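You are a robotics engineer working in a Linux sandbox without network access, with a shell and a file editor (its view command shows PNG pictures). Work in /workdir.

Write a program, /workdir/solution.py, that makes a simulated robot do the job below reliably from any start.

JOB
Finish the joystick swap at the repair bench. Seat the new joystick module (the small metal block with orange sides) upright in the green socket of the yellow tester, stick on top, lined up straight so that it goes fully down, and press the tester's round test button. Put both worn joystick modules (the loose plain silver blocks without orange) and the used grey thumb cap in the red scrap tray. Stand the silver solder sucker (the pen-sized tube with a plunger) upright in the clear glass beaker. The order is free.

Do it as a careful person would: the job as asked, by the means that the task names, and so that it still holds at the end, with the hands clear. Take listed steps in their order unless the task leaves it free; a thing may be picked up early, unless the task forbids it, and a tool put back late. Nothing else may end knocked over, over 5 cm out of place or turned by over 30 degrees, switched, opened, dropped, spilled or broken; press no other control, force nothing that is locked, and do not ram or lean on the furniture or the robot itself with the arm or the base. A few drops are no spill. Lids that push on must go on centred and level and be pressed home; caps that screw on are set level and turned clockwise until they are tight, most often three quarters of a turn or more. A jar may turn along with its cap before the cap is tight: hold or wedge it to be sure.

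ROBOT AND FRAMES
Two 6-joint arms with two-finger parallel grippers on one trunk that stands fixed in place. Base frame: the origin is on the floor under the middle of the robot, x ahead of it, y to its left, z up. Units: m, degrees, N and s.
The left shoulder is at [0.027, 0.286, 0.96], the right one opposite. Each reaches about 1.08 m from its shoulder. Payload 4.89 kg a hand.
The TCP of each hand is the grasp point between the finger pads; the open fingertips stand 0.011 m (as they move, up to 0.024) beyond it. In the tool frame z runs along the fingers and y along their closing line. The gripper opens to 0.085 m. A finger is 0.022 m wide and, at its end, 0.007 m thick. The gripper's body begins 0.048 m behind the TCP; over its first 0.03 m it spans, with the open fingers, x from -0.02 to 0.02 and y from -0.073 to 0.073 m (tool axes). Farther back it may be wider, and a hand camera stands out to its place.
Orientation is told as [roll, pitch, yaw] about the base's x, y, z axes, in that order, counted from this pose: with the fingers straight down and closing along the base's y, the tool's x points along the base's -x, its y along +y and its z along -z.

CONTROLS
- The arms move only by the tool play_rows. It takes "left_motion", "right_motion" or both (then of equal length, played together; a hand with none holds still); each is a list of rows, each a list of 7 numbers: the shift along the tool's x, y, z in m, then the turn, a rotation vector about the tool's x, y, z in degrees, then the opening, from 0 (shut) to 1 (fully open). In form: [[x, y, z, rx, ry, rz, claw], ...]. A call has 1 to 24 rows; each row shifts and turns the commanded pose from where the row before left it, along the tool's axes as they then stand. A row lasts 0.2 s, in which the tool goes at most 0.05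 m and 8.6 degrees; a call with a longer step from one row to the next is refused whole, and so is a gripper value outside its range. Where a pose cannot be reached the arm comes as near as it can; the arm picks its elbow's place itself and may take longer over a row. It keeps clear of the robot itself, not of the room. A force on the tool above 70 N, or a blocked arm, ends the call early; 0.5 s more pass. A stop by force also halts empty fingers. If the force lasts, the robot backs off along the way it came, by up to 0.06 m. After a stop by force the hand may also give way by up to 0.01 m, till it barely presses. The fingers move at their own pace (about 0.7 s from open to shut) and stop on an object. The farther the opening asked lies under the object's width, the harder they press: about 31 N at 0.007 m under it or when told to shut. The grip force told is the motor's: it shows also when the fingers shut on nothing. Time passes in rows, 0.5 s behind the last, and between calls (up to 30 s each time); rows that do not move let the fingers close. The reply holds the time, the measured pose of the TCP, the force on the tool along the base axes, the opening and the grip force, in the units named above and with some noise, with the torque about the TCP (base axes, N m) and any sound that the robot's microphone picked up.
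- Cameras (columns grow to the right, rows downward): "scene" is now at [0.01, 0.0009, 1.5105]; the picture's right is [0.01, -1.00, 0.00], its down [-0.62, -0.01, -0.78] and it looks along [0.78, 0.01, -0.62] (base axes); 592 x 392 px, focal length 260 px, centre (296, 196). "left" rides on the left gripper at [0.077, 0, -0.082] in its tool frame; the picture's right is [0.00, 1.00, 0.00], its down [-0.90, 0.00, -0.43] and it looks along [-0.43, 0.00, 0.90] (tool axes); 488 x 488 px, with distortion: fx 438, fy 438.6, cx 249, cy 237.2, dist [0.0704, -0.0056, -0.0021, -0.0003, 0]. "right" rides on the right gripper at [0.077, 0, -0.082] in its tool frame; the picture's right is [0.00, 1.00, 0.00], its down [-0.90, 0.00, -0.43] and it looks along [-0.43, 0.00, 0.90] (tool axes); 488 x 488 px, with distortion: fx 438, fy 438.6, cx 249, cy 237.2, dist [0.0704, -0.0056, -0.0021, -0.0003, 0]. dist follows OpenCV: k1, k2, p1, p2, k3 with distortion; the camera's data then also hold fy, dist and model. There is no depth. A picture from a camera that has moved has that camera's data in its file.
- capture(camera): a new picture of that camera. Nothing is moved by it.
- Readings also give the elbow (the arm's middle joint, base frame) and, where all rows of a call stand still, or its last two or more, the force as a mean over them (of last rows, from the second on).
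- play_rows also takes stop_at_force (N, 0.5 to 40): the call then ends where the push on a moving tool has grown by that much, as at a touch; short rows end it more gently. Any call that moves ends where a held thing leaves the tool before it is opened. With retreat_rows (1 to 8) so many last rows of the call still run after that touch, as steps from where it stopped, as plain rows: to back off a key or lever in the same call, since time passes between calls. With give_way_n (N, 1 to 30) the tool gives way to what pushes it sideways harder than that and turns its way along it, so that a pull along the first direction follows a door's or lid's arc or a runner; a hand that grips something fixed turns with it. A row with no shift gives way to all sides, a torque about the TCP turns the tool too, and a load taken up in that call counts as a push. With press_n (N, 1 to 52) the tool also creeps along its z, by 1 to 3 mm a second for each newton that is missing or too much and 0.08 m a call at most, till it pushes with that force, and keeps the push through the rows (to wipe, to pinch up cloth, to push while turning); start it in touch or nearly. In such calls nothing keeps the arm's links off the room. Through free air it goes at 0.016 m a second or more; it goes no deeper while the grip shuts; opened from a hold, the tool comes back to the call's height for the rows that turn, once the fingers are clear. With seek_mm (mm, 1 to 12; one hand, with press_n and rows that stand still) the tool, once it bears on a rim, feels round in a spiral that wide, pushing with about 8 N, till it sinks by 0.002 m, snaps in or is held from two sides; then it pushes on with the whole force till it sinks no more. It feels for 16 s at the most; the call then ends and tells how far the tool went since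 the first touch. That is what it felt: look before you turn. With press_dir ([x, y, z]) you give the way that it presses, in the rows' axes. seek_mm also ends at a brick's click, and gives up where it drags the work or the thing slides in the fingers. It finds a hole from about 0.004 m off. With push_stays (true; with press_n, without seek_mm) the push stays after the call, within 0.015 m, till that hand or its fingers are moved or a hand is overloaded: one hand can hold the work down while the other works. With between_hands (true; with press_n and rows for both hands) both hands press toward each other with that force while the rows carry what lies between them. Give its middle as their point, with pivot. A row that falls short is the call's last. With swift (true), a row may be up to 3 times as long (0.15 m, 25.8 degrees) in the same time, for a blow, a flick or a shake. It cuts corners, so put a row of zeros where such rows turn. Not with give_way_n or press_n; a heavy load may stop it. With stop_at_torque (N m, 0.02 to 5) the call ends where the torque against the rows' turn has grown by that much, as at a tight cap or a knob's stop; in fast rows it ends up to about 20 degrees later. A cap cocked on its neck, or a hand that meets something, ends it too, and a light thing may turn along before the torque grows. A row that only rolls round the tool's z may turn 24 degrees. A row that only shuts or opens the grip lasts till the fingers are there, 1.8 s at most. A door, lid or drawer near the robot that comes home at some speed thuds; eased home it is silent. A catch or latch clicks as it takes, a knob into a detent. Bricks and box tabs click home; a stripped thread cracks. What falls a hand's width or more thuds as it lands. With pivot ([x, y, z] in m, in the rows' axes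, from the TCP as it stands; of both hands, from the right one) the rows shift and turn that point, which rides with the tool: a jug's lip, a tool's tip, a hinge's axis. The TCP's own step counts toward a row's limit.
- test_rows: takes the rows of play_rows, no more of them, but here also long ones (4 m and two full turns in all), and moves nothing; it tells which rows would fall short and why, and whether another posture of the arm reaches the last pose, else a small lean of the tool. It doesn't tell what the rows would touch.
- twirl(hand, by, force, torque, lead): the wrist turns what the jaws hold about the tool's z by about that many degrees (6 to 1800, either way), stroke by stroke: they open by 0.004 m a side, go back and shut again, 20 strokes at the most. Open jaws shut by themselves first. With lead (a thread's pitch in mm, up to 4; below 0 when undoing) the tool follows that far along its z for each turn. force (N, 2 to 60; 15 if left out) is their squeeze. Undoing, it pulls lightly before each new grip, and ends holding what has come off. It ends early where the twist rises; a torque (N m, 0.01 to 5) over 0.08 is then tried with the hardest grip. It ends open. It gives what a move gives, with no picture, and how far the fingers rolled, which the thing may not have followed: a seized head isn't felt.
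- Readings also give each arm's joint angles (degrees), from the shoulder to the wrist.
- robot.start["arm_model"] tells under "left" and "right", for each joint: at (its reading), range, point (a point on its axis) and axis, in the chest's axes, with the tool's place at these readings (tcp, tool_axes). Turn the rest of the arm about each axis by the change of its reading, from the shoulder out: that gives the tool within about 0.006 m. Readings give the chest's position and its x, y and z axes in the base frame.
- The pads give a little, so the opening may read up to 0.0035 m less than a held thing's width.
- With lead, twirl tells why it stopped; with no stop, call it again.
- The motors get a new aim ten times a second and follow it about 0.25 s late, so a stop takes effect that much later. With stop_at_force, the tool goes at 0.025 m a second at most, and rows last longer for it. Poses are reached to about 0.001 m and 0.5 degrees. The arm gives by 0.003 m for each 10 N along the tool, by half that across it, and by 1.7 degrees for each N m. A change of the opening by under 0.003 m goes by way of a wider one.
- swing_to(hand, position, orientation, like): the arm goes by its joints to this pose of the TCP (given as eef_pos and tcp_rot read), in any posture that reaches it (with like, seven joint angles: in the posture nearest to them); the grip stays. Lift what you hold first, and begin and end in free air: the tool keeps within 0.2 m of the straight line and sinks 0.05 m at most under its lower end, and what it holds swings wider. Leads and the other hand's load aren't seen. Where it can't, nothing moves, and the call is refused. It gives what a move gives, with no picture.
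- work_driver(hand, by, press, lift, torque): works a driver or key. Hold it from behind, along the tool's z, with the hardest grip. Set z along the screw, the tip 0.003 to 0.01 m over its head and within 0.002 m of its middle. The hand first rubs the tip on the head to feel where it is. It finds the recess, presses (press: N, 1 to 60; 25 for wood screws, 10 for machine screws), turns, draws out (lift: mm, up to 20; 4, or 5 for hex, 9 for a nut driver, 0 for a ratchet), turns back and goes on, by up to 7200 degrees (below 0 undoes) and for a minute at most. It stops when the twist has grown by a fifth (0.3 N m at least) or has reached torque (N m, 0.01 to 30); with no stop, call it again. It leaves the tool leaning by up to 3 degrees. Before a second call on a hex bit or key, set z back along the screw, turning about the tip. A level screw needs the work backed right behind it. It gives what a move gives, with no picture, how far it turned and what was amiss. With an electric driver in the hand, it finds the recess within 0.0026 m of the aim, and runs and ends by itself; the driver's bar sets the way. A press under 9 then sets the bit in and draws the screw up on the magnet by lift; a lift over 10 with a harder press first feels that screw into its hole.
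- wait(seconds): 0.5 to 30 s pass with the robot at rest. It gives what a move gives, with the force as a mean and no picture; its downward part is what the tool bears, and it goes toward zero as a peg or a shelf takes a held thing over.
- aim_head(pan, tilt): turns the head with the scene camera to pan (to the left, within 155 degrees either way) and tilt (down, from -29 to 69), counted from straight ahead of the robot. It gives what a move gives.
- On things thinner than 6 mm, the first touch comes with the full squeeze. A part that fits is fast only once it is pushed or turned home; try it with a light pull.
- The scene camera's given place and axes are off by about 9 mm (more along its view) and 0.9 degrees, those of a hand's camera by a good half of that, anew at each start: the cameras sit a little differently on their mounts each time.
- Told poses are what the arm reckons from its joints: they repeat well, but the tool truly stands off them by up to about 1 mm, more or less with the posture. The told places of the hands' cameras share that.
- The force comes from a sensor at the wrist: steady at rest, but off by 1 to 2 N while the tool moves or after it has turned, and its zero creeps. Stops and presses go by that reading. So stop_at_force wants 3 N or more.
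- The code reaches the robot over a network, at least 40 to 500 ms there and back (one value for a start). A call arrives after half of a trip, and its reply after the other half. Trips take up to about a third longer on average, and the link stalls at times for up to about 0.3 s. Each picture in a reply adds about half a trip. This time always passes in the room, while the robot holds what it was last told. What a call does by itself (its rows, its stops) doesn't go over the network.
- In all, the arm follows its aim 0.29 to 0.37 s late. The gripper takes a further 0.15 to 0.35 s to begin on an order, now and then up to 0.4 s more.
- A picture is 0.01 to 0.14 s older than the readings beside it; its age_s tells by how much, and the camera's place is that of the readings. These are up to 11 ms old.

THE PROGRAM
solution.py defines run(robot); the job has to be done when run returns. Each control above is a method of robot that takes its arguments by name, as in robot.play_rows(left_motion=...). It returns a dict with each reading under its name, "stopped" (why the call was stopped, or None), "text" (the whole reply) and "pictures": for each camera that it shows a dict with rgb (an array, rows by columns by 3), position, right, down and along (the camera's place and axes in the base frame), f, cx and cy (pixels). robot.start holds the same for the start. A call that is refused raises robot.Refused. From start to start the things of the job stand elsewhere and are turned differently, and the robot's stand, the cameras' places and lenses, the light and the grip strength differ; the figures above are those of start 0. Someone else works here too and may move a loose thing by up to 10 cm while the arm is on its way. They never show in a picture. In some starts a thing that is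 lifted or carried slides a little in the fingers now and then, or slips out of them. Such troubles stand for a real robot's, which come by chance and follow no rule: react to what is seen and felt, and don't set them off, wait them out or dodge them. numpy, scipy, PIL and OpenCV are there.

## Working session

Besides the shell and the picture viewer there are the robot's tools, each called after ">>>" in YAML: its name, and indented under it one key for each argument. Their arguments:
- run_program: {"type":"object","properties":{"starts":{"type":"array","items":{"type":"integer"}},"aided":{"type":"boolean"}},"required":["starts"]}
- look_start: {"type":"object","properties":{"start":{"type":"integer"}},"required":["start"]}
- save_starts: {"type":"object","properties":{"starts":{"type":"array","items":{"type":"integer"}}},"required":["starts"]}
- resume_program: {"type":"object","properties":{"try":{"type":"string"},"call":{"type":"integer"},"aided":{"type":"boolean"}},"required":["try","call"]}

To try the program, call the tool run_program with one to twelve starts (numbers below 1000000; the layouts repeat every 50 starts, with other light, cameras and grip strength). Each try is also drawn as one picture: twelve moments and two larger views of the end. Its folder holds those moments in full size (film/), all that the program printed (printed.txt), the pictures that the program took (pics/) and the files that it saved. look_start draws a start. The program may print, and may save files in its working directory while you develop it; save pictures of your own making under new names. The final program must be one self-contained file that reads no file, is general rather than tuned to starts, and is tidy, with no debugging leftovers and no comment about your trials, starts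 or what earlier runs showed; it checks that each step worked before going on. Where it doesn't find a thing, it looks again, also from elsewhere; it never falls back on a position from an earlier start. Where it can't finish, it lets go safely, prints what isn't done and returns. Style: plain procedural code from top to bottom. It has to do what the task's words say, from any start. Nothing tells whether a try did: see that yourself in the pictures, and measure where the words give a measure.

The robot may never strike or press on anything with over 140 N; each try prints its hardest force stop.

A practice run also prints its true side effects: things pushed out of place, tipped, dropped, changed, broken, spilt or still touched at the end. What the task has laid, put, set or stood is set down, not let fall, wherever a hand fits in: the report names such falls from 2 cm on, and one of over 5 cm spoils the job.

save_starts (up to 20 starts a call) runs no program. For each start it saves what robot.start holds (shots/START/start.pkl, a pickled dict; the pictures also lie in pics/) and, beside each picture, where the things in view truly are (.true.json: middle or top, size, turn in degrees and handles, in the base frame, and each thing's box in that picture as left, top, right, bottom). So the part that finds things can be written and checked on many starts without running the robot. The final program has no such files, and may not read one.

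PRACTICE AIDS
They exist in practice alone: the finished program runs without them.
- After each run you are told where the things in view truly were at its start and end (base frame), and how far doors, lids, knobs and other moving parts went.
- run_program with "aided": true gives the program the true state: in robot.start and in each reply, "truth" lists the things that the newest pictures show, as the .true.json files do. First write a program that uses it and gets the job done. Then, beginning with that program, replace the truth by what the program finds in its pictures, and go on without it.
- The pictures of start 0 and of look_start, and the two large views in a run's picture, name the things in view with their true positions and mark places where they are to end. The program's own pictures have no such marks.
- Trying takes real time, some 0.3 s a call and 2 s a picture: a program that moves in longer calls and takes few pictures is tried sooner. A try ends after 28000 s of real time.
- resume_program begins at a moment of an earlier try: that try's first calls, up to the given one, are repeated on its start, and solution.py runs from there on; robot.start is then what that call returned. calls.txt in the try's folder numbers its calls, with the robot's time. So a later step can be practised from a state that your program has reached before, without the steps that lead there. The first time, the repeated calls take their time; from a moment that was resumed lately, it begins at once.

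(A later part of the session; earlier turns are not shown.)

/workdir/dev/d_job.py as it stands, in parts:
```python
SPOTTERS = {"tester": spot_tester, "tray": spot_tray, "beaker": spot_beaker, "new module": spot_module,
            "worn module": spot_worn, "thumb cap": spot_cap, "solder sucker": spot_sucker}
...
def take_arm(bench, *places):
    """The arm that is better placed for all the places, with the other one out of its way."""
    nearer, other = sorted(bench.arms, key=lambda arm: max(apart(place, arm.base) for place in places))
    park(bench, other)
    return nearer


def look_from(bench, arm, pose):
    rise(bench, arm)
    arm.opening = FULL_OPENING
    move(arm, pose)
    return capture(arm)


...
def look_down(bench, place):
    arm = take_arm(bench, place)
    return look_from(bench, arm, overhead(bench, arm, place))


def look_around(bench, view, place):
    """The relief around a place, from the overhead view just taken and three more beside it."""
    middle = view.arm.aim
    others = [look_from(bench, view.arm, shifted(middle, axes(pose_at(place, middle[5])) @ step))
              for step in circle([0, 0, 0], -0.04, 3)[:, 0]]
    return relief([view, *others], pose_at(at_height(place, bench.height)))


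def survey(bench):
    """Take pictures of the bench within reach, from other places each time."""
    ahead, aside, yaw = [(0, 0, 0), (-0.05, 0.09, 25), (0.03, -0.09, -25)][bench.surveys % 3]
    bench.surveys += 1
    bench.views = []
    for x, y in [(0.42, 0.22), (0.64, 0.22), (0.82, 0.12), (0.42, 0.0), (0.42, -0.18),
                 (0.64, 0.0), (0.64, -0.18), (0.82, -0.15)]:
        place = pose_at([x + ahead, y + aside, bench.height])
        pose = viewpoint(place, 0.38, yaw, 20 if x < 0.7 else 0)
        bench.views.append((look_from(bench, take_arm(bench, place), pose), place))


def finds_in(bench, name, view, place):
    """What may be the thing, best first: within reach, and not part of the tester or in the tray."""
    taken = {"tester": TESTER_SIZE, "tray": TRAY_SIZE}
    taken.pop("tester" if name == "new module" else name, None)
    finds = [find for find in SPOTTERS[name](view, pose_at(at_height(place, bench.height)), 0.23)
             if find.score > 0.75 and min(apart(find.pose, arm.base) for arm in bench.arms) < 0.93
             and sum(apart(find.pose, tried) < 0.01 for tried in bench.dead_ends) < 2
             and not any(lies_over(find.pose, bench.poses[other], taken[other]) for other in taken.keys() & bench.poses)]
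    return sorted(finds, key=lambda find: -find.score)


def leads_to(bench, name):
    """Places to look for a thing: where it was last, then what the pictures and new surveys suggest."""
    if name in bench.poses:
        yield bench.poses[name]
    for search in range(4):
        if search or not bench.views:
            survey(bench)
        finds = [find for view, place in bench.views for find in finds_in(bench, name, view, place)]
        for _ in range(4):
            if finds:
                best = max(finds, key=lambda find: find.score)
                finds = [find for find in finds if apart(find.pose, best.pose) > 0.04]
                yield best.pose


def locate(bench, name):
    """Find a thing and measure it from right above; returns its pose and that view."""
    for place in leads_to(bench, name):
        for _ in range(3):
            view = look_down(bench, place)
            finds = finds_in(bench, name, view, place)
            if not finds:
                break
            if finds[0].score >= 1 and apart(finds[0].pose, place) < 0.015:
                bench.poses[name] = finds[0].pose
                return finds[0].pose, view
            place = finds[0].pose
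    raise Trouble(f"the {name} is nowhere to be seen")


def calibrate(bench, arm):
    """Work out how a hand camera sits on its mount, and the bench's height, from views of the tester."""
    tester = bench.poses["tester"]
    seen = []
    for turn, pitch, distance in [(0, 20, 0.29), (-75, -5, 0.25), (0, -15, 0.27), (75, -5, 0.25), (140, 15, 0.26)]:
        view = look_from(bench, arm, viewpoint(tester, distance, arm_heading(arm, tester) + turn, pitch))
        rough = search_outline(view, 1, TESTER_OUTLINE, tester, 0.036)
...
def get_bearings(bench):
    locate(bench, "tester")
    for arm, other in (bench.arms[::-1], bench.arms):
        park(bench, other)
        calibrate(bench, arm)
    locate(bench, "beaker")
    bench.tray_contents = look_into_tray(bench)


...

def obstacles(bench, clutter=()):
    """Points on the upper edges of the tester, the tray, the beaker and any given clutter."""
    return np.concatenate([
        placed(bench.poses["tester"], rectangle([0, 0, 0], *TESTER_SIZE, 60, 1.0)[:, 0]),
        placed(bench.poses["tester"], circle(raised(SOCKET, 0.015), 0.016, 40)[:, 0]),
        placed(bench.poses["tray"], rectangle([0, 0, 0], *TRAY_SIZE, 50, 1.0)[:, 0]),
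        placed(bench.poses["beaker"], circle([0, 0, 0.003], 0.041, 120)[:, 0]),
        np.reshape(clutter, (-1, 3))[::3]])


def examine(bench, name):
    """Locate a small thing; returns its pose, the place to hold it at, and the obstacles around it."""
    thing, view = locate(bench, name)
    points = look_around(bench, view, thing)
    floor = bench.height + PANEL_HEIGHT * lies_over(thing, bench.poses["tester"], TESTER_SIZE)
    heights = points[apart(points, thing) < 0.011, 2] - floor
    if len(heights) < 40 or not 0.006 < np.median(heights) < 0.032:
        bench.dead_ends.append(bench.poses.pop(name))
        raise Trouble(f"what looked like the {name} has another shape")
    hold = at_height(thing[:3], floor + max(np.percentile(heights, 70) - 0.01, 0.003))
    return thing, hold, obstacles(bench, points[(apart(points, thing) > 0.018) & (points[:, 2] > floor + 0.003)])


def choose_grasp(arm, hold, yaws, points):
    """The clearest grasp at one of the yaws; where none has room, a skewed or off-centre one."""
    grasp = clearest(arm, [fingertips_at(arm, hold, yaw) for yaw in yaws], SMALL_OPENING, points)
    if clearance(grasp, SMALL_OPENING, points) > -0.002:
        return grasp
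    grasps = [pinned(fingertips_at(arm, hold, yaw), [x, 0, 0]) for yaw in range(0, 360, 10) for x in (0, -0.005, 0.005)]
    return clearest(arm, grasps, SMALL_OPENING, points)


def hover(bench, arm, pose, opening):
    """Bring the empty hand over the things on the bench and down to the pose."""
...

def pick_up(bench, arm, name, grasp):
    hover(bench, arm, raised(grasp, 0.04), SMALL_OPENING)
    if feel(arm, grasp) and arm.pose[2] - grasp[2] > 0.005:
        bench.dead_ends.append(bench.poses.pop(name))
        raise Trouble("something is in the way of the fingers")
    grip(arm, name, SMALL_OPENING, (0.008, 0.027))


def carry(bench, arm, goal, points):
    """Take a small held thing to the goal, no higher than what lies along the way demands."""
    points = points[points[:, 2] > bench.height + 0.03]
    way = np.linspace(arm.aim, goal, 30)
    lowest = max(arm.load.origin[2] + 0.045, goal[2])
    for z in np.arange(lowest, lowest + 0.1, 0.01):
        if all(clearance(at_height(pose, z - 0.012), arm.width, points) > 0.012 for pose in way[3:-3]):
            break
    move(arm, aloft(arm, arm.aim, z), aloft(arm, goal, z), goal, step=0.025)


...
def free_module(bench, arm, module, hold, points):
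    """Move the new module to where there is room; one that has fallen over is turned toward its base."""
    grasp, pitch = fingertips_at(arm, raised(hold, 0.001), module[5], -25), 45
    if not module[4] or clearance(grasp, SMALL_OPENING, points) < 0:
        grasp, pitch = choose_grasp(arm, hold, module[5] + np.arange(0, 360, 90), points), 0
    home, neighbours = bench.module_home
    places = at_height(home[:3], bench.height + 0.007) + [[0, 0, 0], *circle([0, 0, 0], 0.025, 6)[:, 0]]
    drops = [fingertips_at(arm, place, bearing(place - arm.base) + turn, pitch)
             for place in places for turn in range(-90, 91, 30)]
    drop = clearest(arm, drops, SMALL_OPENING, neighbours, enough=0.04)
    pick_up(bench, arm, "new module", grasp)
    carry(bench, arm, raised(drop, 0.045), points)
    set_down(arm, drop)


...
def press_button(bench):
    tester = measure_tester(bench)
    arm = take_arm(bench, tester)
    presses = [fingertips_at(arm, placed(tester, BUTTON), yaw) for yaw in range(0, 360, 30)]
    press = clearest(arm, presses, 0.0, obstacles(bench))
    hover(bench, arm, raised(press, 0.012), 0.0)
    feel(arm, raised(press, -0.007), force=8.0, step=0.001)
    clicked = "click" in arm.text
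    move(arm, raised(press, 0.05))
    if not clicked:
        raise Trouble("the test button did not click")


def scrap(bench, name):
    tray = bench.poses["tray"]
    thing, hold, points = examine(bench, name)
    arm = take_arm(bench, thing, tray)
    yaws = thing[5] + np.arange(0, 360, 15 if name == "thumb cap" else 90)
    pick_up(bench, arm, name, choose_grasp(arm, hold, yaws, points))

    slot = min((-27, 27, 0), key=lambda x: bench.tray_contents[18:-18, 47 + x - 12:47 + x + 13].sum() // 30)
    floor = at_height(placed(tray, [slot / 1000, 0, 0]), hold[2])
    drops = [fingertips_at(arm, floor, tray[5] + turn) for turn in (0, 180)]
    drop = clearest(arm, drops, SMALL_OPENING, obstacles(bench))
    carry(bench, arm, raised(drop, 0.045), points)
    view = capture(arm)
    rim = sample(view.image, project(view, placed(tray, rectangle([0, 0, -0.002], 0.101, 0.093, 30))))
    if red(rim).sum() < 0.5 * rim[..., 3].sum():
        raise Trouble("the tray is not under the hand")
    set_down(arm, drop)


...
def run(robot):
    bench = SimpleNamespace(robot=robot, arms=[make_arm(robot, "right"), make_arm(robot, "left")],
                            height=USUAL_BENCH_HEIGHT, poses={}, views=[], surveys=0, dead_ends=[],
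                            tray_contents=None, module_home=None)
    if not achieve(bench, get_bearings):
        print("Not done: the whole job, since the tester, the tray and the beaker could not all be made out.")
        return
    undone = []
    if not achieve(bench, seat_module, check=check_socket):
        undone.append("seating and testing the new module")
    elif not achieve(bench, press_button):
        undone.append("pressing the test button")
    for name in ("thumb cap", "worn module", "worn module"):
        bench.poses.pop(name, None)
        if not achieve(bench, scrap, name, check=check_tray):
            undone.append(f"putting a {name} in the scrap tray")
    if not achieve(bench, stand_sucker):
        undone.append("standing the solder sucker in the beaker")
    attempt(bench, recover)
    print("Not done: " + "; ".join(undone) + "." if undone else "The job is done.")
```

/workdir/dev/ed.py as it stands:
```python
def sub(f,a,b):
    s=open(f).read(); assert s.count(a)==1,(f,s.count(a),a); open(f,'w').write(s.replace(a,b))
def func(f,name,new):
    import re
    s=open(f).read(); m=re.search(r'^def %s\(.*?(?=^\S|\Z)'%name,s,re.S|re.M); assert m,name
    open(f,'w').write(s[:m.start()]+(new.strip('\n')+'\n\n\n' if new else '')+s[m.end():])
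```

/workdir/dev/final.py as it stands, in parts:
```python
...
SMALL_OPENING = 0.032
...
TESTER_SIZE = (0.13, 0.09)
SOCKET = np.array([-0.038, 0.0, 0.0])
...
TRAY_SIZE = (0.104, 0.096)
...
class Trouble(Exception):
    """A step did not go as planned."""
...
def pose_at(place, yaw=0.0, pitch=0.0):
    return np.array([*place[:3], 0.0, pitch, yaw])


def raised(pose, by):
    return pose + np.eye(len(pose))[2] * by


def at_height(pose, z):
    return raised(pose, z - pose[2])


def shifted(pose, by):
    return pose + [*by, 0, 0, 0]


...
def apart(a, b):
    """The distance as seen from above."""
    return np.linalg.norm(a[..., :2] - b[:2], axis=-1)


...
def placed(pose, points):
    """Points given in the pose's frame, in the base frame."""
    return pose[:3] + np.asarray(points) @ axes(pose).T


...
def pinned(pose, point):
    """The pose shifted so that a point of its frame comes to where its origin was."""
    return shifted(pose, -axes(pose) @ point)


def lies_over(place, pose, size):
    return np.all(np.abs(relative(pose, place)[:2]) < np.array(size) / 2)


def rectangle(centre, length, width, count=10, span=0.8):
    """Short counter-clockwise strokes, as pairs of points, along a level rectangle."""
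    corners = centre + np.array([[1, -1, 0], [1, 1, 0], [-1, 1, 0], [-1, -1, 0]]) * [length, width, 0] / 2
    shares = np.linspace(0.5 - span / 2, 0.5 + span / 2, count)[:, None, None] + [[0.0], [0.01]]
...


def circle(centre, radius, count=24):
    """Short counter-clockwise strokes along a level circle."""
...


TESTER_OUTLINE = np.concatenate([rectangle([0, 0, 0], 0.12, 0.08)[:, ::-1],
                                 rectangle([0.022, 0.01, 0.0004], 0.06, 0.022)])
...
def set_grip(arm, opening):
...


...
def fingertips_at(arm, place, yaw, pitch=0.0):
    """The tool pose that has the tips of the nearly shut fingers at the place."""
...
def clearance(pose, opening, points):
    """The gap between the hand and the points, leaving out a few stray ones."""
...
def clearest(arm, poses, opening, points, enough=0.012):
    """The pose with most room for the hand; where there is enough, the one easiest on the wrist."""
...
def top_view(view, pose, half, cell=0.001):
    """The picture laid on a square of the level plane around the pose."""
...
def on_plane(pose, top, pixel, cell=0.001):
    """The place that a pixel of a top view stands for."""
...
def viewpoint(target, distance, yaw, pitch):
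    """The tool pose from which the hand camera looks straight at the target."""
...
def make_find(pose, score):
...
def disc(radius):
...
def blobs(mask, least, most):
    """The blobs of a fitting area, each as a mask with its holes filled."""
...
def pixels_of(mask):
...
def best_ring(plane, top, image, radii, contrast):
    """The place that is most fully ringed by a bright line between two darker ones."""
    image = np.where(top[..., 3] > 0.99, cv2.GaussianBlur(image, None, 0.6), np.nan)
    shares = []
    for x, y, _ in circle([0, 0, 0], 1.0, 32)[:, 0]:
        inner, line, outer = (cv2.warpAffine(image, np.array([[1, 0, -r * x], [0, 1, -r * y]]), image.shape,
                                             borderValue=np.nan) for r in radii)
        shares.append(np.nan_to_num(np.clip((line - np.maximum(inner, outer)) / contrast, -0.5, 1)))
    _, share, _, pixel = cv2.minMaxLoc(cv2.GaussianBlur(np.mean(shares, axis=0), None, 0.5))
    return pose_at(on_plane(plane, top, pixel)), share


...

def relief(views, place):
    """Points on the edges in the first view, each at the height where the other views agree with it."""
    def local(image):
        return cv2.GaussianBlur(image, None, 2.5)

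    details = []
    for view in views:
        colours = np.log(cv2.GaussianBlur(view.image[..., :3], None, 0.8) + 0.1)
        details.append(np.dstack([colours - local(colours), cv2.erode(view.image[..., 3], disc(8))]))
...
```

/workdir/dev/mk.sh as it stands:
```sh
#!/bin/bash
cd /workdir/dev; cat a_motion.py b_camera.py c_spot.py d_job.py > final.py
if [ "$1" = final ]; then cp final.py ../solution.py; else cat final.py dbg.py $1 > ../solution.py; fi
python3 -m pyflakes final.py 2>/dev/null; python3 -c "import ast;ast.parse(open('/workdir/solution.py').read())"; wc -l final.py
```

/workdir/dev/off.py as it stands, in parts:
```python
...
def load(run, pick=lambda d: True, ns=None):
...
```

View /workdir/dev/v.png

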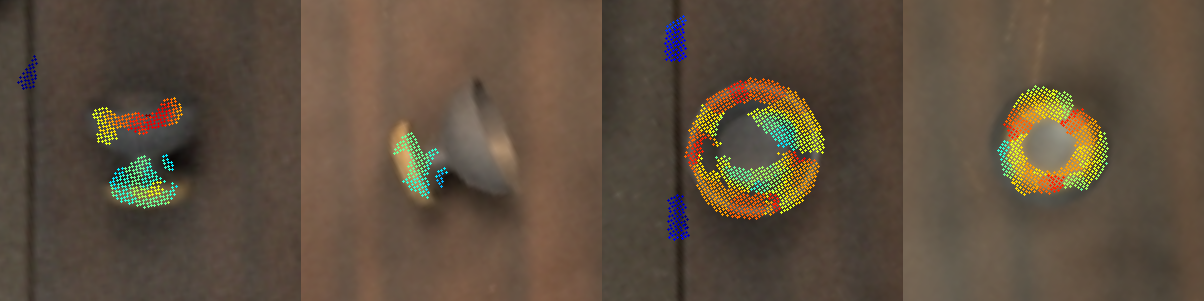

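```bash
cd /workdir/dev; cat > e6.py <<'E'
from ed import *
f='c_spot.py'
sub(f,'''def relief(views, place):''','''def spot_newcomers(before, after, place, half):
    """Small things that were not there in an earlier view from the same place."""
    plane = raised(place, 0.01)
    old, new = (np.log(cv2.GaussianBlur(top_view(view, plane, half), None, 1.0) + 0.05) for view in (before, after))
    seen = cv2.erode(np.minimum(old, new)[..., 3], disc(3)) > 0
    new -= np.median((new - old)[seen], axis=0)
    change = np.maximum(new - cv2.dilate(old, disc(2)), cv2.erode(old, disc(2)) - new).max(axis=2).clip(0) * seen
    for blob in blobs(ndimage.binary_opening(ndimage.binary_closing(change > 0.06, disc(3)), disc(3)), 150, 1800):
        pose = pose_at(on_plane(plane, new, np.average(pixels_of(blob), axis=0, weights=change[blob])))
        novelty = change[blob].mean() * new[blob].std(axis=0).sum() / old[blob].std(axis=0).sum()
        yield make_find(pose, min(novelty / 0.27, 2 - apart(pose, place) / 0.2))


def relief(views, place):''')
f='a_motion.py'
sub(f,'''TESTER_OUTLINE = np''','''def ring(centre, radius, count=120):
    return circle(centre[:3], radius, count)[:, 0]


TESTER_OUTLINE = np''')
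f='c_spot.py'
sub(f,'circle([0, 0, 0], 1.0, 32)[:, 0]','ring([0, 0, 0], 1.0, 32)')
f='d_job.py'
sub(f,'circle([0, 0, 0], -0.04, 3)[:, 0]','ring([0, 0, 0], -0.04, 3)')
sub(f,'*circle([0, 0, 0], 0.025, 6)[:, 0]','*ring([0, 0, 0], 0.025, 6)')
func(f,'survey','''
def survey(bench):
    """Take pictures of the bench within reach, from one of three sets of places in turn."""
    ahead, aside, yaw = [(0, 0, 0), (-0.05, 0.09, 25), (0.03, -0.09, -25)][len(bench.surveys) % 3]
    views = []
    for x, y in [(0.42, 0.22), (0.64, 0.22), (0.82, 0.12), (0.42, 0.0), (0.42, -0.18),
                 (0.64, 0.0), (0.64, -0.18), (0.82, -0.15)]:
        place = pose_at([x + ahead, y + aside, bench.height])
        pose = viewpoint(place, 0.38, yaw, 20 if x < 0.7 else 0)
        views.append((look_from(bench, take_arm(bench, place), pose), place))
    bench.surveys.append(views)
''')
func(f,'finds_in','''
def sift(bench, name, finds):
    """The finds that may be the thing, best first: within reach, and not part of the tester or in the tray."""
    taken = {"tester": TESTER_SIZE, "tray": TRAY_SIZE}
    taken.pop("tester" if name == "new module" else name, None)
    taken = [(bench.poses[other], size) for other, size in taken.items() if other in bench.poses]
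    finds = [find for find in finds
             if find.score > 0.75 and min(apart(find.pose, arm.base) for arm in bench.arms) < 0.93
             and sum(apart(find.pose, tried) < 0.01 for tried in bench.dead_ends) < 2
             and not any(lies_over(find.pose, pose, size) for pose, size in taken)]
    return sorted(finds, key=lambda find: -find.score)


def finds_in(bench, name, view, place):
    return sift(bench, name, SPOTTERS[name](view, pose_at(at_height(place, bench.height)), 0.23))
''')
sub(f,'''        if search or not bench.views:
            survey(bench)
        finds = [find for view, place in bench.views for''','''        if search or not bench.surveys:
            survey(bench)
        finds = [find for view, place in bench.surveys[-1] for''')
sub(f,'''            place = finds[0].pose
    raise Trouble(f"the {name} is nowhere to be seen")
''','''            place = finds[0].pose

    # A small thing that has fallen may not look like itself, but it is new where it lies.
    finds = sift(bench, name, [find for (first, place), (last, _) in zip(bench.surveys[0], bench.surveys[::3][-1])
                               for find in spot_newcomers(first, last, place, 0.23)])
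    if not finds or name not in ("new module", "worn module", "thumb cap"):
        raise Trouble(f"the {name} is nowhere to be seen")
    bench.poses[name] = pose_at(finds[0].pose, pitch=-90)
    return bench.poses[name], look_down(bench, finds[0].pose)
''')
func(f,'obstacles','''
def obstacles(bench, clutter=()):
    """Points on the upper edges of the tester, the tray, the beaker and any given clutter."""
    return np.concatenate([placed(bench.poses["tester"], rectangle([0, 0, 0], *TESTER_SIZE, 60, 1.0)[:, 0]),
                           placed(bench.poses["tray"], rectangle([0, 0, 0], *TRAY_SIZE, 50, 1.0)[:, 0]),
                           ring(raised(bench.poses["beaker"], 0.003), 0.041), np.reshape(clutter, (-1, 3))[::3]])
''')
sub(f,'''    thing, view = locate(bench, name)
    points = look_around''','''    locate(bench, "beaker")
    thing, view = locate(bench, name)
    points = look_around''')
func(f,'choose_grasp','''
def choose_grasp(arm, hold, yaws, points):
    """The clearest grasp at one of the yaws; where none has room, a skewed or off-centre one."""
    grasp = clearest(arm, [fingertips_at(arm, hold, yaw) for yaw in yaws], SMALL_OPENING, points, enough=0.018)
    if clearance(grasp, SMALL_OPENING, points) > -0.002:
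        return grasp
    grasps = [pinned(fingertips_at(arm, hold, yaw), [x, 0, 0]) for yaw in range(0, 360, 10) for x in (0, -0.005, 0.005)]
    return clearest(arm, grasps, SMALL_OPENING, points)
''')
sub(f,'''def pick_up(bench, arm, name, grasp):
    hover(bench, arm, raised(grasp, 0.04), SMALL_OPENING)
''','''def pick_up(bench, arm, name, grasp, points):
    """Grip a small thing; where there is room to spare, the fingers come down wider open."""
    spare = np.clip(clearance(grasp, SMALL_OPENING, points) - 0.008, 0, 0.008)
    hover(bench, arm, raised(grasp, 0.04), SMALL_OPENING + 2 * spare)
''')
sub(f,'(0.008, 0.027)','(0.008, 0.029)')
sub(f,'pick_up(bench, arm, "new module", grasp)','pick_up(bench, arm, "new module", grasp, points)')
sub(f,'choose_grasp(arm, hold, yaws, points))','choose_grasp(arm, hold, yaws, points), points)')
sub(f,'''    """Take a small held thing to the goal, no higher than what lies along the way demands."""
    points = points[points[:, 2] > bench.height + 0.03]
''','''    """Take a small held thing to the goal, as low as the things on the way allow; the beaker gets a wide berth."""
    points = np.concatenate([points[points[:, 2] > bench.height + 0.03],
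                             ring(placed(bench.poses["tester"], raised(SOCKET, 0.015)), 0.016),
                             ring(bench.poses["beaker"], 0.075), ring(bench.poses["beaker"], 0.11)])
''')
sub(f,'hover(bench, arm, raised(press, 0.012), 0.0)','hover(bench, arm, raised(press, 0.025), 0.0)')
sub(f,'views=[], surveys=0, ','surveys=[], ')
E
python3 e6.py
cat > x4.py <<'E'
# harness: loses each held thing once at a random point of the carry
_move = move
_left = {'new module': 1, 'thumb cap': 2, 'worn module': 2}
_rng = None
def move(arm, *poses, step=0.04):
    global _rng
    if _rng is None: _rng = np.random.default_rng(int(arm.pose[0] * 1e4) + _SEED)
    f = _sys._getframe(1)
    if f.f_code.co_name == 'carry' and f.f_back.f_code.co_name != 'free_module':
        n = arm.load.name
        if _left[n] and (n != 'worn module' or _left[n] == 2 or arm.pose[0] < 0.74):
            _left[n] -= 1
            u = _rng.uniform(0, 0.6)
            _move(arm, poses[0], step=step)
            if n == 'new module':
                a = _rng.uniform(0, 6.28); r = _rng.uniform(0.001, 0.004)
                _move(arm, poses[1], shifted(poses[2], [r * np.cos(a), r * np.sin(a), -_rng.uniform(0.005, 0.015)]), step=step)
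            else:
                _move(arm, poses[0] + u * (poses[1] - poses[0]), step=step)
            load, arm.load = arm.load, None
            set_grip(arm, 0.032); set_grip(arm, 0); arm.load = load
            raise Trouble('HARNESS drop ' + n)
    _move(arm, *poses, step=step)
def stand_sucker(bench): pass
_SEED = 0
_MORE += ['free_module']
E
./mk.sh x4.py; awk 'length>120{print FILENAME": "FNR": "length}' final.py; grep -n "bench.views" final.py
```

```text
1125 final.py
```

>>> run_program:
  starts: [49,50,51,52,53,54,56,58]
  aided: true

```text
start 49: the program ran to its end; ended at 2257 s after 1110 calls; force stops 0; side effects: none; picture: runs/021_start49/film.png
truly, at the start (base frame, m): new joystick module middle [0.552, 0.274, 0.861], turned -11.0 degrees; tester socket top [0.52, 0.208, 0.878], turned -90.0 degrees; drift tester test button middle [0.498, 0.148, 0.88], slid to -0.0 (shut 0.0, open 0.002); worn joystick module middle [0.862, -0.099, 0.866], turned -114.0 degrees; scrap tray top [0.616, -0.132, 0.852], turned 121.0 degrees; worn joystick module middle [0.668, -0.032, 0.857], turned -90.0 degrees; used thumb cap middle [0.373, 0.004, 0.859], turned -177.0 degrees; solder sucker middle [0.808, -0.133, 0.865], turned -82.0 degrees; water beaker middle [0.533, 0.046, 0.897], turned 13.0 degrees; stick drift tester middle [0.52, 0.17, 0.867], turned -90.0 degrees; tweezers middle [0.691, 0.182, 0.853], turned -90.0 degrees; tweezers leg middle [0.696, 0.18, 0.853], turned to -0.0 degrees (shut 0.0, open 4.0); pry tool middle [0.716, 0.195, 0.852], turned -94.0 degrees; scrap tray middle [0.616, -0.132, 0.867], turned 121.0 degrees
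truly, at the end (base frame, m): tester socket top [0.519, 0.206, 0.878], turned -90.0 degrees; scrap tray top [0.616, -0.132, 0.852], turned 121.0 degrees; used thumb cap middle [0.63, -0.153, 0.861], turned 46.0 degrees; solder sucker middle [0.808, -0.133, 0.865], turned -82.0 degrees; water beaker middle [0.533, 0.046, 0.897], turned 13.0 degrees
truly, parts that move: drift tester test button slides from 0 (shut) to 2 (open) mm: -0 at the start, -0 to 1.4 on the way, -0 at the end; tweezers leg turns from 0 (shut) to 4 (open) degrees: -0 at the start, -0 to -0 on the way, -0 at the end; holder cradle turns from 0 (shut) to 40 (open) degrees: -0 at the start, -0 to -0 on the way, -0 at the end; long holder jaw slides from 0 (shut) to 8 (open) mm: 0 at the start, 0 to 0 on the way, 0 at the end; long jaw clamp screw turns from 0 (shut) to 720 (open) degrees: 1.3 at the start, 1.3 to 1.3 on the way, 1.3 at the end; solder sucker plunger slides from 0 (shut) to 36 (open) mm: -0 at the start, -0 to -0 on the way, -0 at the end; solder sucker release button slides from 0 (shut) to 2 (open) mm: -0 at the start, -0 to -0 on the way, -0 at the end; short jaw clamp screw turns from 0 (shut) to 63 (open) degrees: 1.5 at the start, 1.5 to 1.5 on the way, 1.5 at the end
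Trouble: HARNESS drop new module
Trouble: stopped in row 3 (left hand): the held thing left the tool; the commanded pose is now the measured one
Trouble: the module does not sit right in the socket
Trouble: what looked like the new module has another shape
Trouble: the module does not sit right in the socket
Trouble: what looked like the new module has another shape
Trouble: the module does not sit right in the socket
Trouble: the fingers did not get hold of the new module
Trouble: the module does not sit right in the socket
Trouble: HARNESS drop thumb cap
Trouble: nothing new lies in the tray
Trouble: HARNESS drop thumb cap
Trouble: nothing new lies in the tray
Trouble: HARNESS drop worn module
Trouble: nothing new lies in the tray
Trouble: HARNESS drop worn module
Trouble: nothing new lies in the tray
Trouble: something is in the way of the fingers
Trouble: nothing new lies in the tray
Trouble: what looked like the worn module has another shape
Trouble: nothing new lies in the tray
Trouble: what looked like the worn module has another shape
Trouble: nothing new lies in the tray
Trouble: the worn module is nowhere to be seen
Trouble: nothing new lies in the tray
Trouble: the worn module is nowhere to be seen
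Trouble: nothing new lies in the tray
Not done: putting a worn module in the scrap tray.

start 50: the program ran to its end; ended at 1813 s after 851 calls; force stops 3, the hardest at 70 N; side effects: none; picture: runs/021_start50/film.png
truly, at the start (base frame, m): new joystick module middle [0.496, 0.07, 0.861], turned 137.0 degrees; tester socket top [0.57, 0.158, 0.878], turned -90.0 degrees; drift tester test button middle [0.548, 0.098, 0.88], slid to -0.0 (shut 0.0, open 0.002); worn joystick module middle [0.912, -0.149, 0.866], turned -114.0 degrees; scrap tray top [0.5, -0.095, 0.852], turned 85.0 degrees; worn joystick module middle [0.718, -0.082, 0.857], turned -90.0 degrees; used thumb cap middle [0.64, -0.065, 0.859], turned 18.0 degrees; solder sucker middle [0.858, -0.183, 0.865], turned -82.0 degrees; water beaker middle [0.428, -0.209, 0.897], turned -9.0 degrees; stick drift tester middle [0.57, 0.12, 0.867], turned -90.0 degrees; scrap tray middle [0.5, -0.095, 0.867], turned 85.0 degrees
truly, at the end (base frame, m): new joystick module middle [0.576, 0.167, 0.889], turned -98.0 degrees; tester socket top [0.575, 0.167, 0.878], turned -99.0 degrees; drift tester test button middle [0.544, 0.111, 0.88], slid to -0.0 (shut 0.0, open 0.002); scrap tray top [0.5, -0.095, 0.852], turned 85.0 degrees; worn joystick module middle [0.503, -0.068, 0.859], turned -95.0 degrees; used thumb cap middle [0.502, -0.103, 0.862], turned -80.0 degrees; solder sucker middle [0.859, -0.182, 0.865], turned -83.0 degrees; water beaker middle [0.428, -0.209, 0.897], turned -9.0 degrees
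truly, parts that move: drift tester test button slides from 0 (shut) to 2 (open) mm: -0 at the start, -0 to 1.4 on the way, -0 at the end; tweezers leg turns from 0 (shut) to 4 (open) degrees: -0 at the start, -0 to -0 on the way, -0 at the end; long jaw clamp screw turns from 0 (shut) to 720 (open) degrees: 1.3 at the start, 1.3 to 1.4 on the way, 1.4 at the end; long holder jaw slides from 0 (shut) to 8 (open) mm: 0 at the start, 0 to 0 on the way, 0 at the end; solder sucker plunger slides from 0 (shut) to 36 (open) mm: -0 at the start, -0 to -0 on the way, -0 at the end; holder cradle turns from 0 (shut) to 40 (open) degrees: -0 at the start, -0 to -0 on the way, -0 at the end; solder sucker release button slides from 0 (shut) to 2 (open) mm: -0 at the start, -0 to -0 on the way, -0 at the end; forceps arm turns from 0 (shut) to 32 (open) degrees: 0 at the start, 0 to 0 on the way, 0 at the end
Trouble: HARNESS drop new module
Trouble: the module does not sit right in the socket
Trouble: something is in the way of the fingers
Trouble: the module does not sit right in the socket
Trouble: the new module left the fingers
Trouble: HARNESS drop thumb cap
Trouble: nothing new lies in the tray
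Trouble: HARNESS drop thumb cap
Trouble: nothing new lies in the tray
Trouble: something is in the way of the fingers
Trouble: nothing new lies in the tray
Trouble: HARNESS drop worn module
Trouble: nothing new lies in the tray
Trouble: HARNESS drop worn module
Trouble: nothing new lies in the tray
Trouble: something is in the way of the fingers
Trouble: nothing new lies in the tray
Trouble: something is in the way of the fingers
Trouble: nothing new lies in the tray
Trouble: stopped in row 23 (left hand): the force on the tool passed its limit at 70 N (the readings are from after the stop); the commanded pose is now the measured one
Trouble: nothing new lies in the tray
Trouble: stopped in row 23 (left hand): the force on the tool passed its limit at 70 N (the readings are from after the stop); the commanded pose is now the measured one
Trouble: nothing new lies in the tray
Trouble: stopped in row 23 (left hand): the force on the tool passed its limit at 70 N (the readings are from after the stop); the commanded pose is now the measured one
Trouble: nothing new lies in the tray
Not done: putting a worn module in the scrap tray.

start 51: the program ran to its end; ended at 894 s after 488 calls; force stops 0; side effects: none; picture: runs/021_start51/film.png
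truly, at the start (base frame, m): new joystick module middle [0.607, 0.051, 0.861], turned -96.0 degrees; tester socket top [0.52, 0.158, 0.878], turned -90.0 degrees; drift tester test button middle [0.498, 0.098, 0.88], slid to -0.0 (shut 0.0, open 0.002); worn joystick module middle [0.862, -0.149, 0.866], turned -114.0 degrees; scrap tray top [0.571, -0.144, 0.852], turned -15.0 degrees; worn joystick module middle [0.668, -0.082, 0.857], turned -90.0 degrees; used thumb cap middle [0.444, 0.168, 0.859], turned -163.0 degrees; solder sucker middle [0.808, -0.183, 0.865], turned -82.0 degrees; water beaker middle [0.396, -0.017, 0.897], turned -150.0 degrees; stick drift tester middle [0.52, 0.12, 0.867], turned -90.0 degrees; tweezers middle [0.691, 0.132, 0.853], turned -90.0 degrees; tweezers leg middle [0.696, 0.13, 0.853], turned to -0.0 degrees (shut 0.0, open 4.0); pry tool middle [0.716, 0.145, 0.852], turned -94.0 degrees; scrap tray middle [0.571, -0.144, 0.867], turned -15.0 degrees; solder sucker plunger middle [0.698, -0.199, 0.865], slid to -0.0 (shut 0.0, open 0.036)
truly, at the end (base frame, m): new joystick module middle [0.522, 0.159, 0.889], turned -92.0 degrees; tester socket top [0.522, 0.158, 0.878], turned -91.0 degrees; drift tester test button middle [0.499, 0.099, 0.88], slid to -0.0 (shut 0.0, open 0.002); scrap tray top [0.571, -0.144, 0.852], turned -15.0 degrees; worn joystick module middle [0.572, -0.18, 0.858], turned 178.0 degrees; used thumb cap middle [0.594, -0.186, 0.862], turned -41.0 degrees; solder sucker middle [0.809, -0.183, 0.865], turned -82.0 degrees; water beaker middle [0.396, -0.017, 0.897], turned -150.0 degrees; board brush middle [0.645, 0.6, 0.867], turned -10.0 degrees
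truly, parts that move: drift tester test button slides from 0 (shut) to 2 (open) mm: -0 at the start, -0 to 1.4 on the way, -0 at the end; tweezers leg turns from 0 (shut) to 4 (open) degrees: -0 at the start, -0 to -0 on the way, -0 at the end; solder sucker plunger slides from 0 (shut) to 36 (open) mm: -0 at the start, -0 to -0 on the way, -0 at the end; long holder jaw slides from 0 (shut) to 8 (open) mm: 0 at the start, 0 to 0 on the way, 0 at the end; long jaw clamp screw turns from 0 (shut) to 720 (open) degrees: 1.3 at the start, 1.3 to 1.3 on the way, 1.3 at the end; solder sucker release button slides from 0 (shut) to 2 (open) mm: -0 at the start, -0 to -0 on the way, -0 at the end; holder cradle turns from 0 (shut) to 40 (open) degrees: -0 at the start, -0 to -0 on the way, -0 at the end; forceps arm turns from 0 (shut) to 32 (open) degrees: 0 at the start, 0 to 0 on the way, -0 at the end
Trouble: HARNESS drop new module
Trouble: the module does not sit right in the socket
Trouble: HARNESS drop thumb cap
Trouble: nothing new lies in the tray
Trouble: the fingers did not get hold of the thumb cap
Trouble: nothing new lies in the tray
Trouble: HARNESS drop thumb cap
Trouble: nothing new lies in the tray
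Trouble: HARNESS drop worn module
Trouble: nothing new lies in the tray
Trouble: HARNESS drop worn module
The job is done.

start 52: the program ran to its end; ended at 777 s after 388 calls; force stops 0; side effects: none; picture: runs/021_start52/film.png
truly, at the start (base frame, m): new joystick module middle [0.372, 0.021, 0.861], turned -43.0 degrees; tester socket top [0.52, 0.158, 0.878], turned -90.0 degrees; drift tester test button middle [0.498, 0.098, 0.88], slid to -0.0 (shut 0.0, open 0.002); worn joystick module middle [0.862, -0.149, 0.866], turned -114.0 degrees; scrap tray top [0.622, -0.177, 0.852], turned 161.0 degrees; worn joystick module middle [0.668, -0.082, 0.857], turned -90.0 degrees; used thumb cap middle [0.378, 0.189, 0.859], turned 152.0 degrees; solder sucker middle [0.808, -0.183, 0.865], turned -82.0 degrees; water beaker middle [0.455, -0.167, 0.897], turned -98.0 degrees; stick drift tester middle [0.52, 0.12, 0.867], turned -90.0 degrees; tweezers middle [0.691, 0.132, 0.853], turned -90.0 degrees; tweezers leg middle [0.696, 0.13, 0.853], turned to -0.0 degrees (shut 0.0, open 4.0); pry tool middle [0.716, 0.145, 0.852], turned -94.0 degrees; scrap tray middle [0.622, -0.177, 0.867], turned 161.0 degrees; solder sucker plunger middle [0.698, -0.199, 0.865], slid to -0.0 (shut 0.0, open 0.036); controller chassis middle [0.833, 0.0, 0.928], turned -90.0 degrees
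truly, at the end (base frame, m): new joystick module middle [0.521, 0.159, 0.894], turned -103.0 degrees; tester socket top [0.525, 0.158, 0.878], turned -92.0 degrees; drift tester test button middle [0.501, 0.099, 0.88], slid to -0.0 (shut 0.0, open 0.002); worn joystick module middle [0.594, -0.171, 0.859], turned 72.0 degrees; scrap tray top [0.621, -0.179, 0.852], turned 162.0 degrees; worn joystick module middle [0.584, -0.204, 0.858], turned -51.0 degrees; used thumb cap middle [0.642, -0.186, 0.862], turned 135.0 degrees; solder sucker middle [0.808, -0.183, 0.865], turned -82.0 degrees; water beaker middle [0.455, -0.167, 0.897], turned -98.0 degrees; board brush middle [0.645, 0.6, 0.867], turned -10.0 degrees
truly, parts that move: drift tester test button slides from 0 (shut) to 2 (open) mm: -0 at the start, -0 to 1.4 on the way, -0 at the end; tweezers leg turns from 0 (shut) to 4 (open) degrees: -0 at the start, -0 to -0 on the way, -0 at the end; solder sucker plunger slides from 0 (shut) to 36 (open) mm: -0 at the start, -0 to -0 on the way, -0 at the end; holder cradle turns from 0 (shut) to 40 (open) degrees: -0 at the start, -0 to -0 on the way, -0 at the end; long jaw clamp screw turns from 0 (shut) to 720 (open) degrees: 1.3 at the start, 1.3 to 1.3 on the way, 1.3 at the end; long holder jaw slides from 0 (shut) to 8 (open) mm: 0 at the start, 0 to 0 on the way, 0 at the end; solder sucker release button slides from 0 (shut) to 2 (open) mm: -0 at the start, -0 to -0 on the way, -0 at the end; forceps arm turns from 0 (shut) to 32 (open) degrees: 0 at the start, 0 to 0 on the way, 0 at the end
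Trouble: HARNESS drop new module
Trouble: the fingers did not get hold of the thumb cap
Trouble: nothing new lies in the tray
Trouble: HARNESS drop thumb cap
Trouble: nothing new lies in the tray
Trouble: HARNESS drop thumb cap
Trouble: nothing new lies in the tray
Trouble: HARNESS drop worn module
Trouble: nothing new lies in the tray
Trouble: HARNESS drop worn module
The job is done.

start 53: the program ran to its end; ended at 875 s after 424 calls; force stops 4, the hardest at 88 N; side effects: none; picture: runs/021_start53/film.png
truly, at the start (base frame, m): new joystick module middle [0.31, -0.011, 0.861], turned -37.0 degrees; tester socket top [0.47, 0.108, 0.878], turned -90.0 degrees; drift tester test button middle [0.448, 0.048, 0.88], slid to -0.0 (shut 0.0, open 0.002); worn joystick module middle [0.812, -0.199, 0.866], turned -114.0 degrees; scrap tray top [0.519, -0.174, 0.852], turned 161.0 degrees; worn joystick module middle [0.618, -0.132, 0.857], turned -90.0 degrees; used thumb cap middle [0.345, 0.138, 0.859], turned -102.0 degrees; solder sucker middle [0.758, -0.233, 0.865], turned -82.0 degrees; water beaker middle [0.352, -0.104, 0.897], turned 32.0 degrees; scrap tray middle [0.519, -0.174, 0.867], turned 161.0 degrees; solder sucker plunger middle [0.648, -0.249, 0.865], slid to -0.0 (shut 0.0, open 0.036); solder sucker release button middle [0.703, -0.241, 0.876], slid to -0.0 (shut 0.0, open 0.002); stick drift tester middle [0.47, 0.07, 0.867], turned -90.0 degrees; joystick carton middle [0.736, -0.187, 0.866], turned -92.0 degrees; ring forceps middle [0.761, -0.262, 0.857], turned -90.0 degrees; forceps arm middle [0.749, -0.281, 0.857], turned to 0.0 degrees (shut 0.0, open 32.0)
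truly, at the end (base frame, m): new joystick module middle [0.472, 0.108, 0.891], turned -90.0 degrees; tester socket top [0.47, 0.108, 0.878], turned -90.0 degrees; scrap tray top [0.519, -0.174, 0.852], turned 161.0 degrees; worn joystick module middle [0.52, -0.173, 0.859], turned -110.0 degrees; used thumb cap middle [0.545, -0.182, 0.861], turned 160.0 degrees; solder sucker middle [0.758, -0.233, 0.865], turned -82.0 degrees; water beaker middle [0.352, -0.104, 0.897], turned 32.0 degrees; board brush middle [0.595, 0.55, 0.867], turned -10.0 degrees
truly, parts that move: drift tester test button slides from 0 (shut) to 2 (open) mm: -0 at the start, -0 to -0 on the way, -0 at the end; solder sucker plunger slides from 0 (shut) to 36 (open) mm: -0 at the start, -0 to -0 on the way, -0 at the end; solder sucker release button slides from 0 (shut) to 2 (open) mm: -0 at the start, -0 to -0 on the way, -0 at the end; forceps arm turns from 0 (shut) to 32 (open) degrees: 0 at the start, 0 to 0 on the way, 0 at the end; tweezers leg turns from 0 (shut) to 4 (open) degrees: -0 at the start, -0 to -0 on the way, -0 at the end; long jaw clamp screw turns from 0 (shut) to 720 (open) degrees: 1.3 at the start, 1.3 to 1.3 on the way, 1.3 at the end; long holder jaw slides from 0 (shut) to 8 (open) mm: 0 at the start, 0 to 0 on the way, 0 at the end; holder cradle turns from 0 (shut) to 40 (open) degrees: -0 at the start, -0 to -0 on the way, -0 at the end
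Trouble: HARNESS drop new module
Trouble: the module does not sit right in the socket
Trouble: stopped in row 23 (left hand): the force on the tool passed its limit at 78 N (the readings are from after the stop); the commanded pose is now the measured one
Trouble: the module does not sit right in the socket
Trouble: stopped in row 23 (left hand): the force on the tool passed its limit at 88 N (the readings are from after the stop); the commanded pose is now the measured one
Trouble: the module does not sit right in the socket
Trouble: stopped in row 23 (left hand): the force on the tool passed its limit at 77 N (the readings are from after the stop); the commanded pose is now the measured one
Trouble: the module does not sit right in the socket
Trouble: stopped in row 23 (left hand): the force on the tool passed its limit at 70 N (the readings are from after the stop); the commanded pose is now the measured one
Trouble: the module does not sit right in the socket
Trouble: HARNESS drop thumb cap
Trouble: nothing new lies in the tray
Trouble: HARNESS drop thumb cap
Trouble: nothing new lies in the tray
Trouble: HARNESS drop worn module
Trouble: nothing new lies in the tray
Trouble: HARNESS drop worn module
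Trouble: the worn module is nowhere to be seen
Trouble: nothing new lies in the tray
Not done: seating and testing the new module.

start 54: the program ran to its end; ended at 1097 s after 647 calls; force stops 0; side effects: none; picture: runs/021_start54/film.png
truly, at the start (base frame, m): new joystick module middle [0.518, 0.013, 0.861], turned 171.0 degrees; tester socket top [0.52, 0.158, 0.878], turned -90.0 degrees; drift tester test button middle [0.498, 0.098, 0.88], slid to -0.0 (shut 0.0, open 0.002); worn joystick module middle [0.862, -0.149, 0.866], turned -114.0 degrees; scrap tray top [0.583, -0.218, 0.852], turned 20.0 degrees; worn joystick module middle [0.668, -0.082, 0.857], turned -90.0 degrees; used thumb cap middle [0.434, -0.016, 0.859], turned -18.0 degrees; solder sucker middle [0.808, -0.183, 0.865], turned -82.0 degrees; water beaker middle [0.452, -0.224, 0.897], turned 167.0 degrees; stick drift tester middle [0.52, 0.12, 0.867], turned -90.0 degrees; scrap tray middle [0.583, -0.218, 0.867], turned 20.0 degrees; tweezers middle [0.691, 0.132, 0.853], turned -90.0 degrees; tweezers leg middle [0.696, 0.13, 0.853], turned to -0.0 degrees (shut 0.0, open 4.0); pry tool middle [0.716, 0.145, 0.852], turned -94.0 degrees
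truly, at the end (base frame, m): tester socket top [0.52, 0.158, 0.878], turned -90.0 degrees; scrap tray top [0.583, -0.218, 0.852], turned 20.0 degrees; used thumb cap middle [0.559, -0.229, 0.861], turned 7.0 degrees; solder sucker middle [0.808, -0.183, 0.865], turned -82.0 degrees; water beaker middle [0.452, -0.224, 0.897], turned 167.0 degrees; board brush middle [0.645, 0.6, 0.867], turned -10.0 degrees
truly, parts that move: drift tester test button slides from 0 (shut) to 2 (open) mm: -0 at the start, -0 to 1.3 on the way, -0 at the end; tweezers leg turns from 0 (shut) to 4 (open) degrees: -0 at the start, -0 to -0 on the way, -0 at the end; holder cradle turns from 0 (shut) to 40 (open) degrees: -0 at the start, -0 to -0 on the way, -0 at the end; long jaw clamp screw turns from 0 (shut) to 720 (open) degrees: 1.3 at the start, 1.3 to 1.3 on the way, 1.3 at the end; long holder jaw slides from 0 (shut) to 8 (open) mm: 0 at the start, 0 to 0 on the way, 0 at the end; solder sucker plunger slides from 0 (shut) to 36 (open) mm: -0 at the start, -0 to -0 on the way, -0 at the end; solder sucker release button slides from 0 (shut) to 2 (open) mm: -0 at the start, -0 to -0 on the way, -0 at the end; forceps arm turns from 0 (shut) to 32 (open) degrees: 0 at the start, 0 to 0 on the way, 0 at the end
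Trouble: HARNESS drop new module
Trouble: the fingers did not get hold of the thumb cap
Trouble: nothing new lies in the tray
Trouble: HARNESS drop thumb cap
Trouble: nothing new lies in the tray
Trouble: HARNESS drop thumb cap
Trouble: nothing new lies in the tray
Trouble: HARNESS drop worn module
Trouble: nothing new lies in the tray
Trouble: HARNESS drop worn module
Trouble: nothing new lies in the tray
Trouble: the worn module is nowhere to be seen
Trouble: nothing new lies in the tray
Trouble: the worn module is nowhere to be seen
Trouble: nothing new lies in the tray
Trouble: something is in the way of the fingers
Trouble: nothing new lies in the tray
Trouble: something is in the way of the fingers
Trouble: nothing new lies in the tray
Trouble: the worn module is nowhere to be seen
Trouble: nothing new lies in the tray
Not done: putting a worn module in the scrap tray.

start 56: the program ran to its end; ended at 503 s after 268 calls; force stops 0; side effects: none; picture: runs/021_start56/film.png
truly, at the start (base frame, m): new joystick module middle [0.634, 0.082, 0.861], turned -8.0 degrees; tester socket top [0.52, 0.208, 0.878], turned -90.0 degrees; drift tester test button middle [0.498, 0.148, 0.88], slid to -0.0 (shut 0.0, open 0.002); worn joystick module middle [0.862, -0.099, 0.866], turned -114.0 degrees; scrap tray top [0.561, -0.01, 0.852], turned 146.0 degrees; worn joystick module middle [0.668, -0.032, 0.857], turned -90.0 degrees; used thumb cap middle [0.419, 0.09, 0.859], turned 88.0 degrees; solder sucker middle [0.808, -0.133, 0.865], turned -82.0 degrees; water beaker middle [0.377, -0.157, 0.897], turned -22.0 degrees; stick drift tester middle [0.52, 0.17, 0.867], turned -90.0 degrees; scrap tray middle [0.561, -0.01, 0.867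], turned 146.0 degrees; solder sucker plunger middle [0.698, -0.149, 0.865], slid to -0.0 (shut 0.0, open 0.036)
truly, at the end (base frame, m): new joystick module middle [0.52, 0.207, 0.889], turned -90.0 degrees; tester socket top [0.52, 0.208, 0.878], turned -90.0 degrees; drift tester test button middle [0.498, 0.148, 0.88], slid to -0.0 (shut 0.0, open 0.002); worn joystick module middle [0.589, -0.027, 0.859], turned 147.0 degrees; scrap tray top [0.561, -0.01, 0.852], turned 146.0 degrees; worn joystick module middle [0.563, -0.009, 0.859], turned 57.0 degrees; used thumb cap middle [0.516, -0.012, 0.861], turned 65.0 degrees; solder sucker middle [0.808, -0.133, 0.865], turned -82.0 degrees; water beaker middle [0.377, -0.157, 0.897], turned -22.0 degrees
truly, parts that move: drift tester test button slides from 0 (shut) to 2 (open) mm: -0 at the start, -0 to 1.4 on the way, -0 at the end; solder sucker plunger slides from 0 (shut) to 36 (open) mm: -0 at the start, -0 to -0 on the way, -0 at the end; tweezers leg turns from 0 (shut) to 4 (open) degrees: -0 at the start, -0 to -0 on the way, -0 at the end; holder cradle turns from 0 (shut) to 40 (open) degrees: -0 at the start, -0 to -0 on the way, -0 at the end; long holder jaw slides from 0 (shut) to 8 (open) mm: 0 at the start, 0 to 0 on the way, 0 at the end; long jaw clamp screw turns from 0 (shut) to 720 (open) degrees: 1.3 at the start, 1.3 to 1.3 on the way, 1.3 at the end; solder sucker release button slides from 0 (shut) to 2 (open) mm: -0 at the start, -0 to -0 on the way, -0 at the end; short jaw clamp screw turns from 0 (shut) to 63 (open) degrees: 1.5 at the start, 1.5 to 1.5 on the way, 1.5 at the end
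Trouble: HARNESS drop new module
Trouble: the fingers did not get hold of the thumb cap
Trouble: nothing new lies in the tray
Trouble: HARNESS drop thumb cap
Trouble: HARNESS drop worn module
Trouble: nothing new lies in the tray
Trouble: HARNESS drop worn module
Trouble: nothing new lies in the tray
The job is done.

start 58: the program ran to its end; ended at 464 s after 253 calls; force stops 0; side effects: none; picture: runs/021_start58/film.png
truly, at the start (base frame, m): new joystick module middle [0.476, 0.005, 0.861], turned -179.0 degrees; tester socket top [0.47, 0.158, 0.878], turned -90.0 degrees; drift tester test button middle [0.448, 0.098, 0.88], slid to -0.0 (shut 0.0, open 0.002); worn joystick module middle [0.812, -0.149, 0.866], turned -114.0 degrees; scrap tray top [0.461, -0.21, 0.852], turned -87.0 degrees; worn joystick module middle [0.618, -0.082, 0.857], turned -90.0 degrees; used thumb cap middle [0.507, -0.051, 0.859], turned 120.0 degrees; solder sucker middle [0.758, -0.183, 0.865], turned -82.0 degrees; water beaker middle [0.359, -0.107, 0.897], turned -2.0 degrees; stick drift tester middle [0.47, 0.12, 0.867], turned -90.0 degrees; tweezers middle [0.641, 0.132, 0.853], turned -90.0 degrees; tweezers leg middle [0.646, 0.13, 0.853], turned to -0.0 degrees (shut 0.0, open 4.0); scrap tray middle [0.461, -0.21, 0.867], turned -87.0 degrees; pry tool middle [0.666, 0.145, 0.852], turned -94.0 degrees
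truly, at the end (base frame, m): new joystick module middle [0.47, 0.157, 0.889], turned -90.0 degrees; tester socket top [0.47, 0.158, 0.878], turned -90.0 degrees; drift tester test button middle [0.448, 0.098, 0.88], slid to -0.0 (shut 0.0, open 0.002); worn joystick module middle [0.46, -0.183, 0.863], turned 4.0 degrees; scrap tray top [0.46, -0.21, 0.852], turned -86.0 degrees; used thumb cap middle [0.453, 0.01, 0.86], turned -142.0 degrees; solder sucker middle [0.758, -0.183, 0.865], turned -82.0 degrees; water beaker middle [0.359, -0.107, 0.897], turned -2.0 degrees; board brush middle [0.595, 0.6, 0.867], turned -10.0 degrees
truly, parts that move: drift tester test button slides from 0 (shut) to 2 (open) mm: -0 at the start, -0 to 1.3 on the way, -0 at the end; tweezers leg turns from 0 (shut) to 4 (open) degrees: -0 at the start, -0 to -0 on the way, -0 at the end; long jaw clamp screw turns from 0 (shut) to 720 (open) degrees: 1.3 at the start, 1.3 to 1.3 on the way, 1.3 at the end; holder cradle turns from 0 (shut) to 40 (open) degrees: -0 at the start, -0 to -0 on the way, -0 at the end; long holder jaw slides from 0 (shut) to 8 (open) mm: 0 at the start, 0 to 0 on the way, 0 at the end; solder sucker plunger slides from 0 (shut) to 36 (open) mm: -0 at the start, -0 to -0 on the way, -0 at the end; forceps arm turns from 0 (shut) to 32 (open) degrees: 0 at the start, 0 to 0 on the way, 0 at the end; solder sucker release button slides from 0 (shut) to 2 (open) mm: -0 at the start, -0 to -0 on the way, -0 at the end
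Trouble: HARNESS drop new module
Trouble: the module does not sit right in the socket
Trouble: HARNESS drop thumb cap
Trouble: nothing new lies in the tray
Trouble: HARNESS drop thumb cap
Trouble: HARNESS drop worn module
Trouble: HARNESS drop worn module
Trouble: nothing new lies in the tray
The job is done.
```

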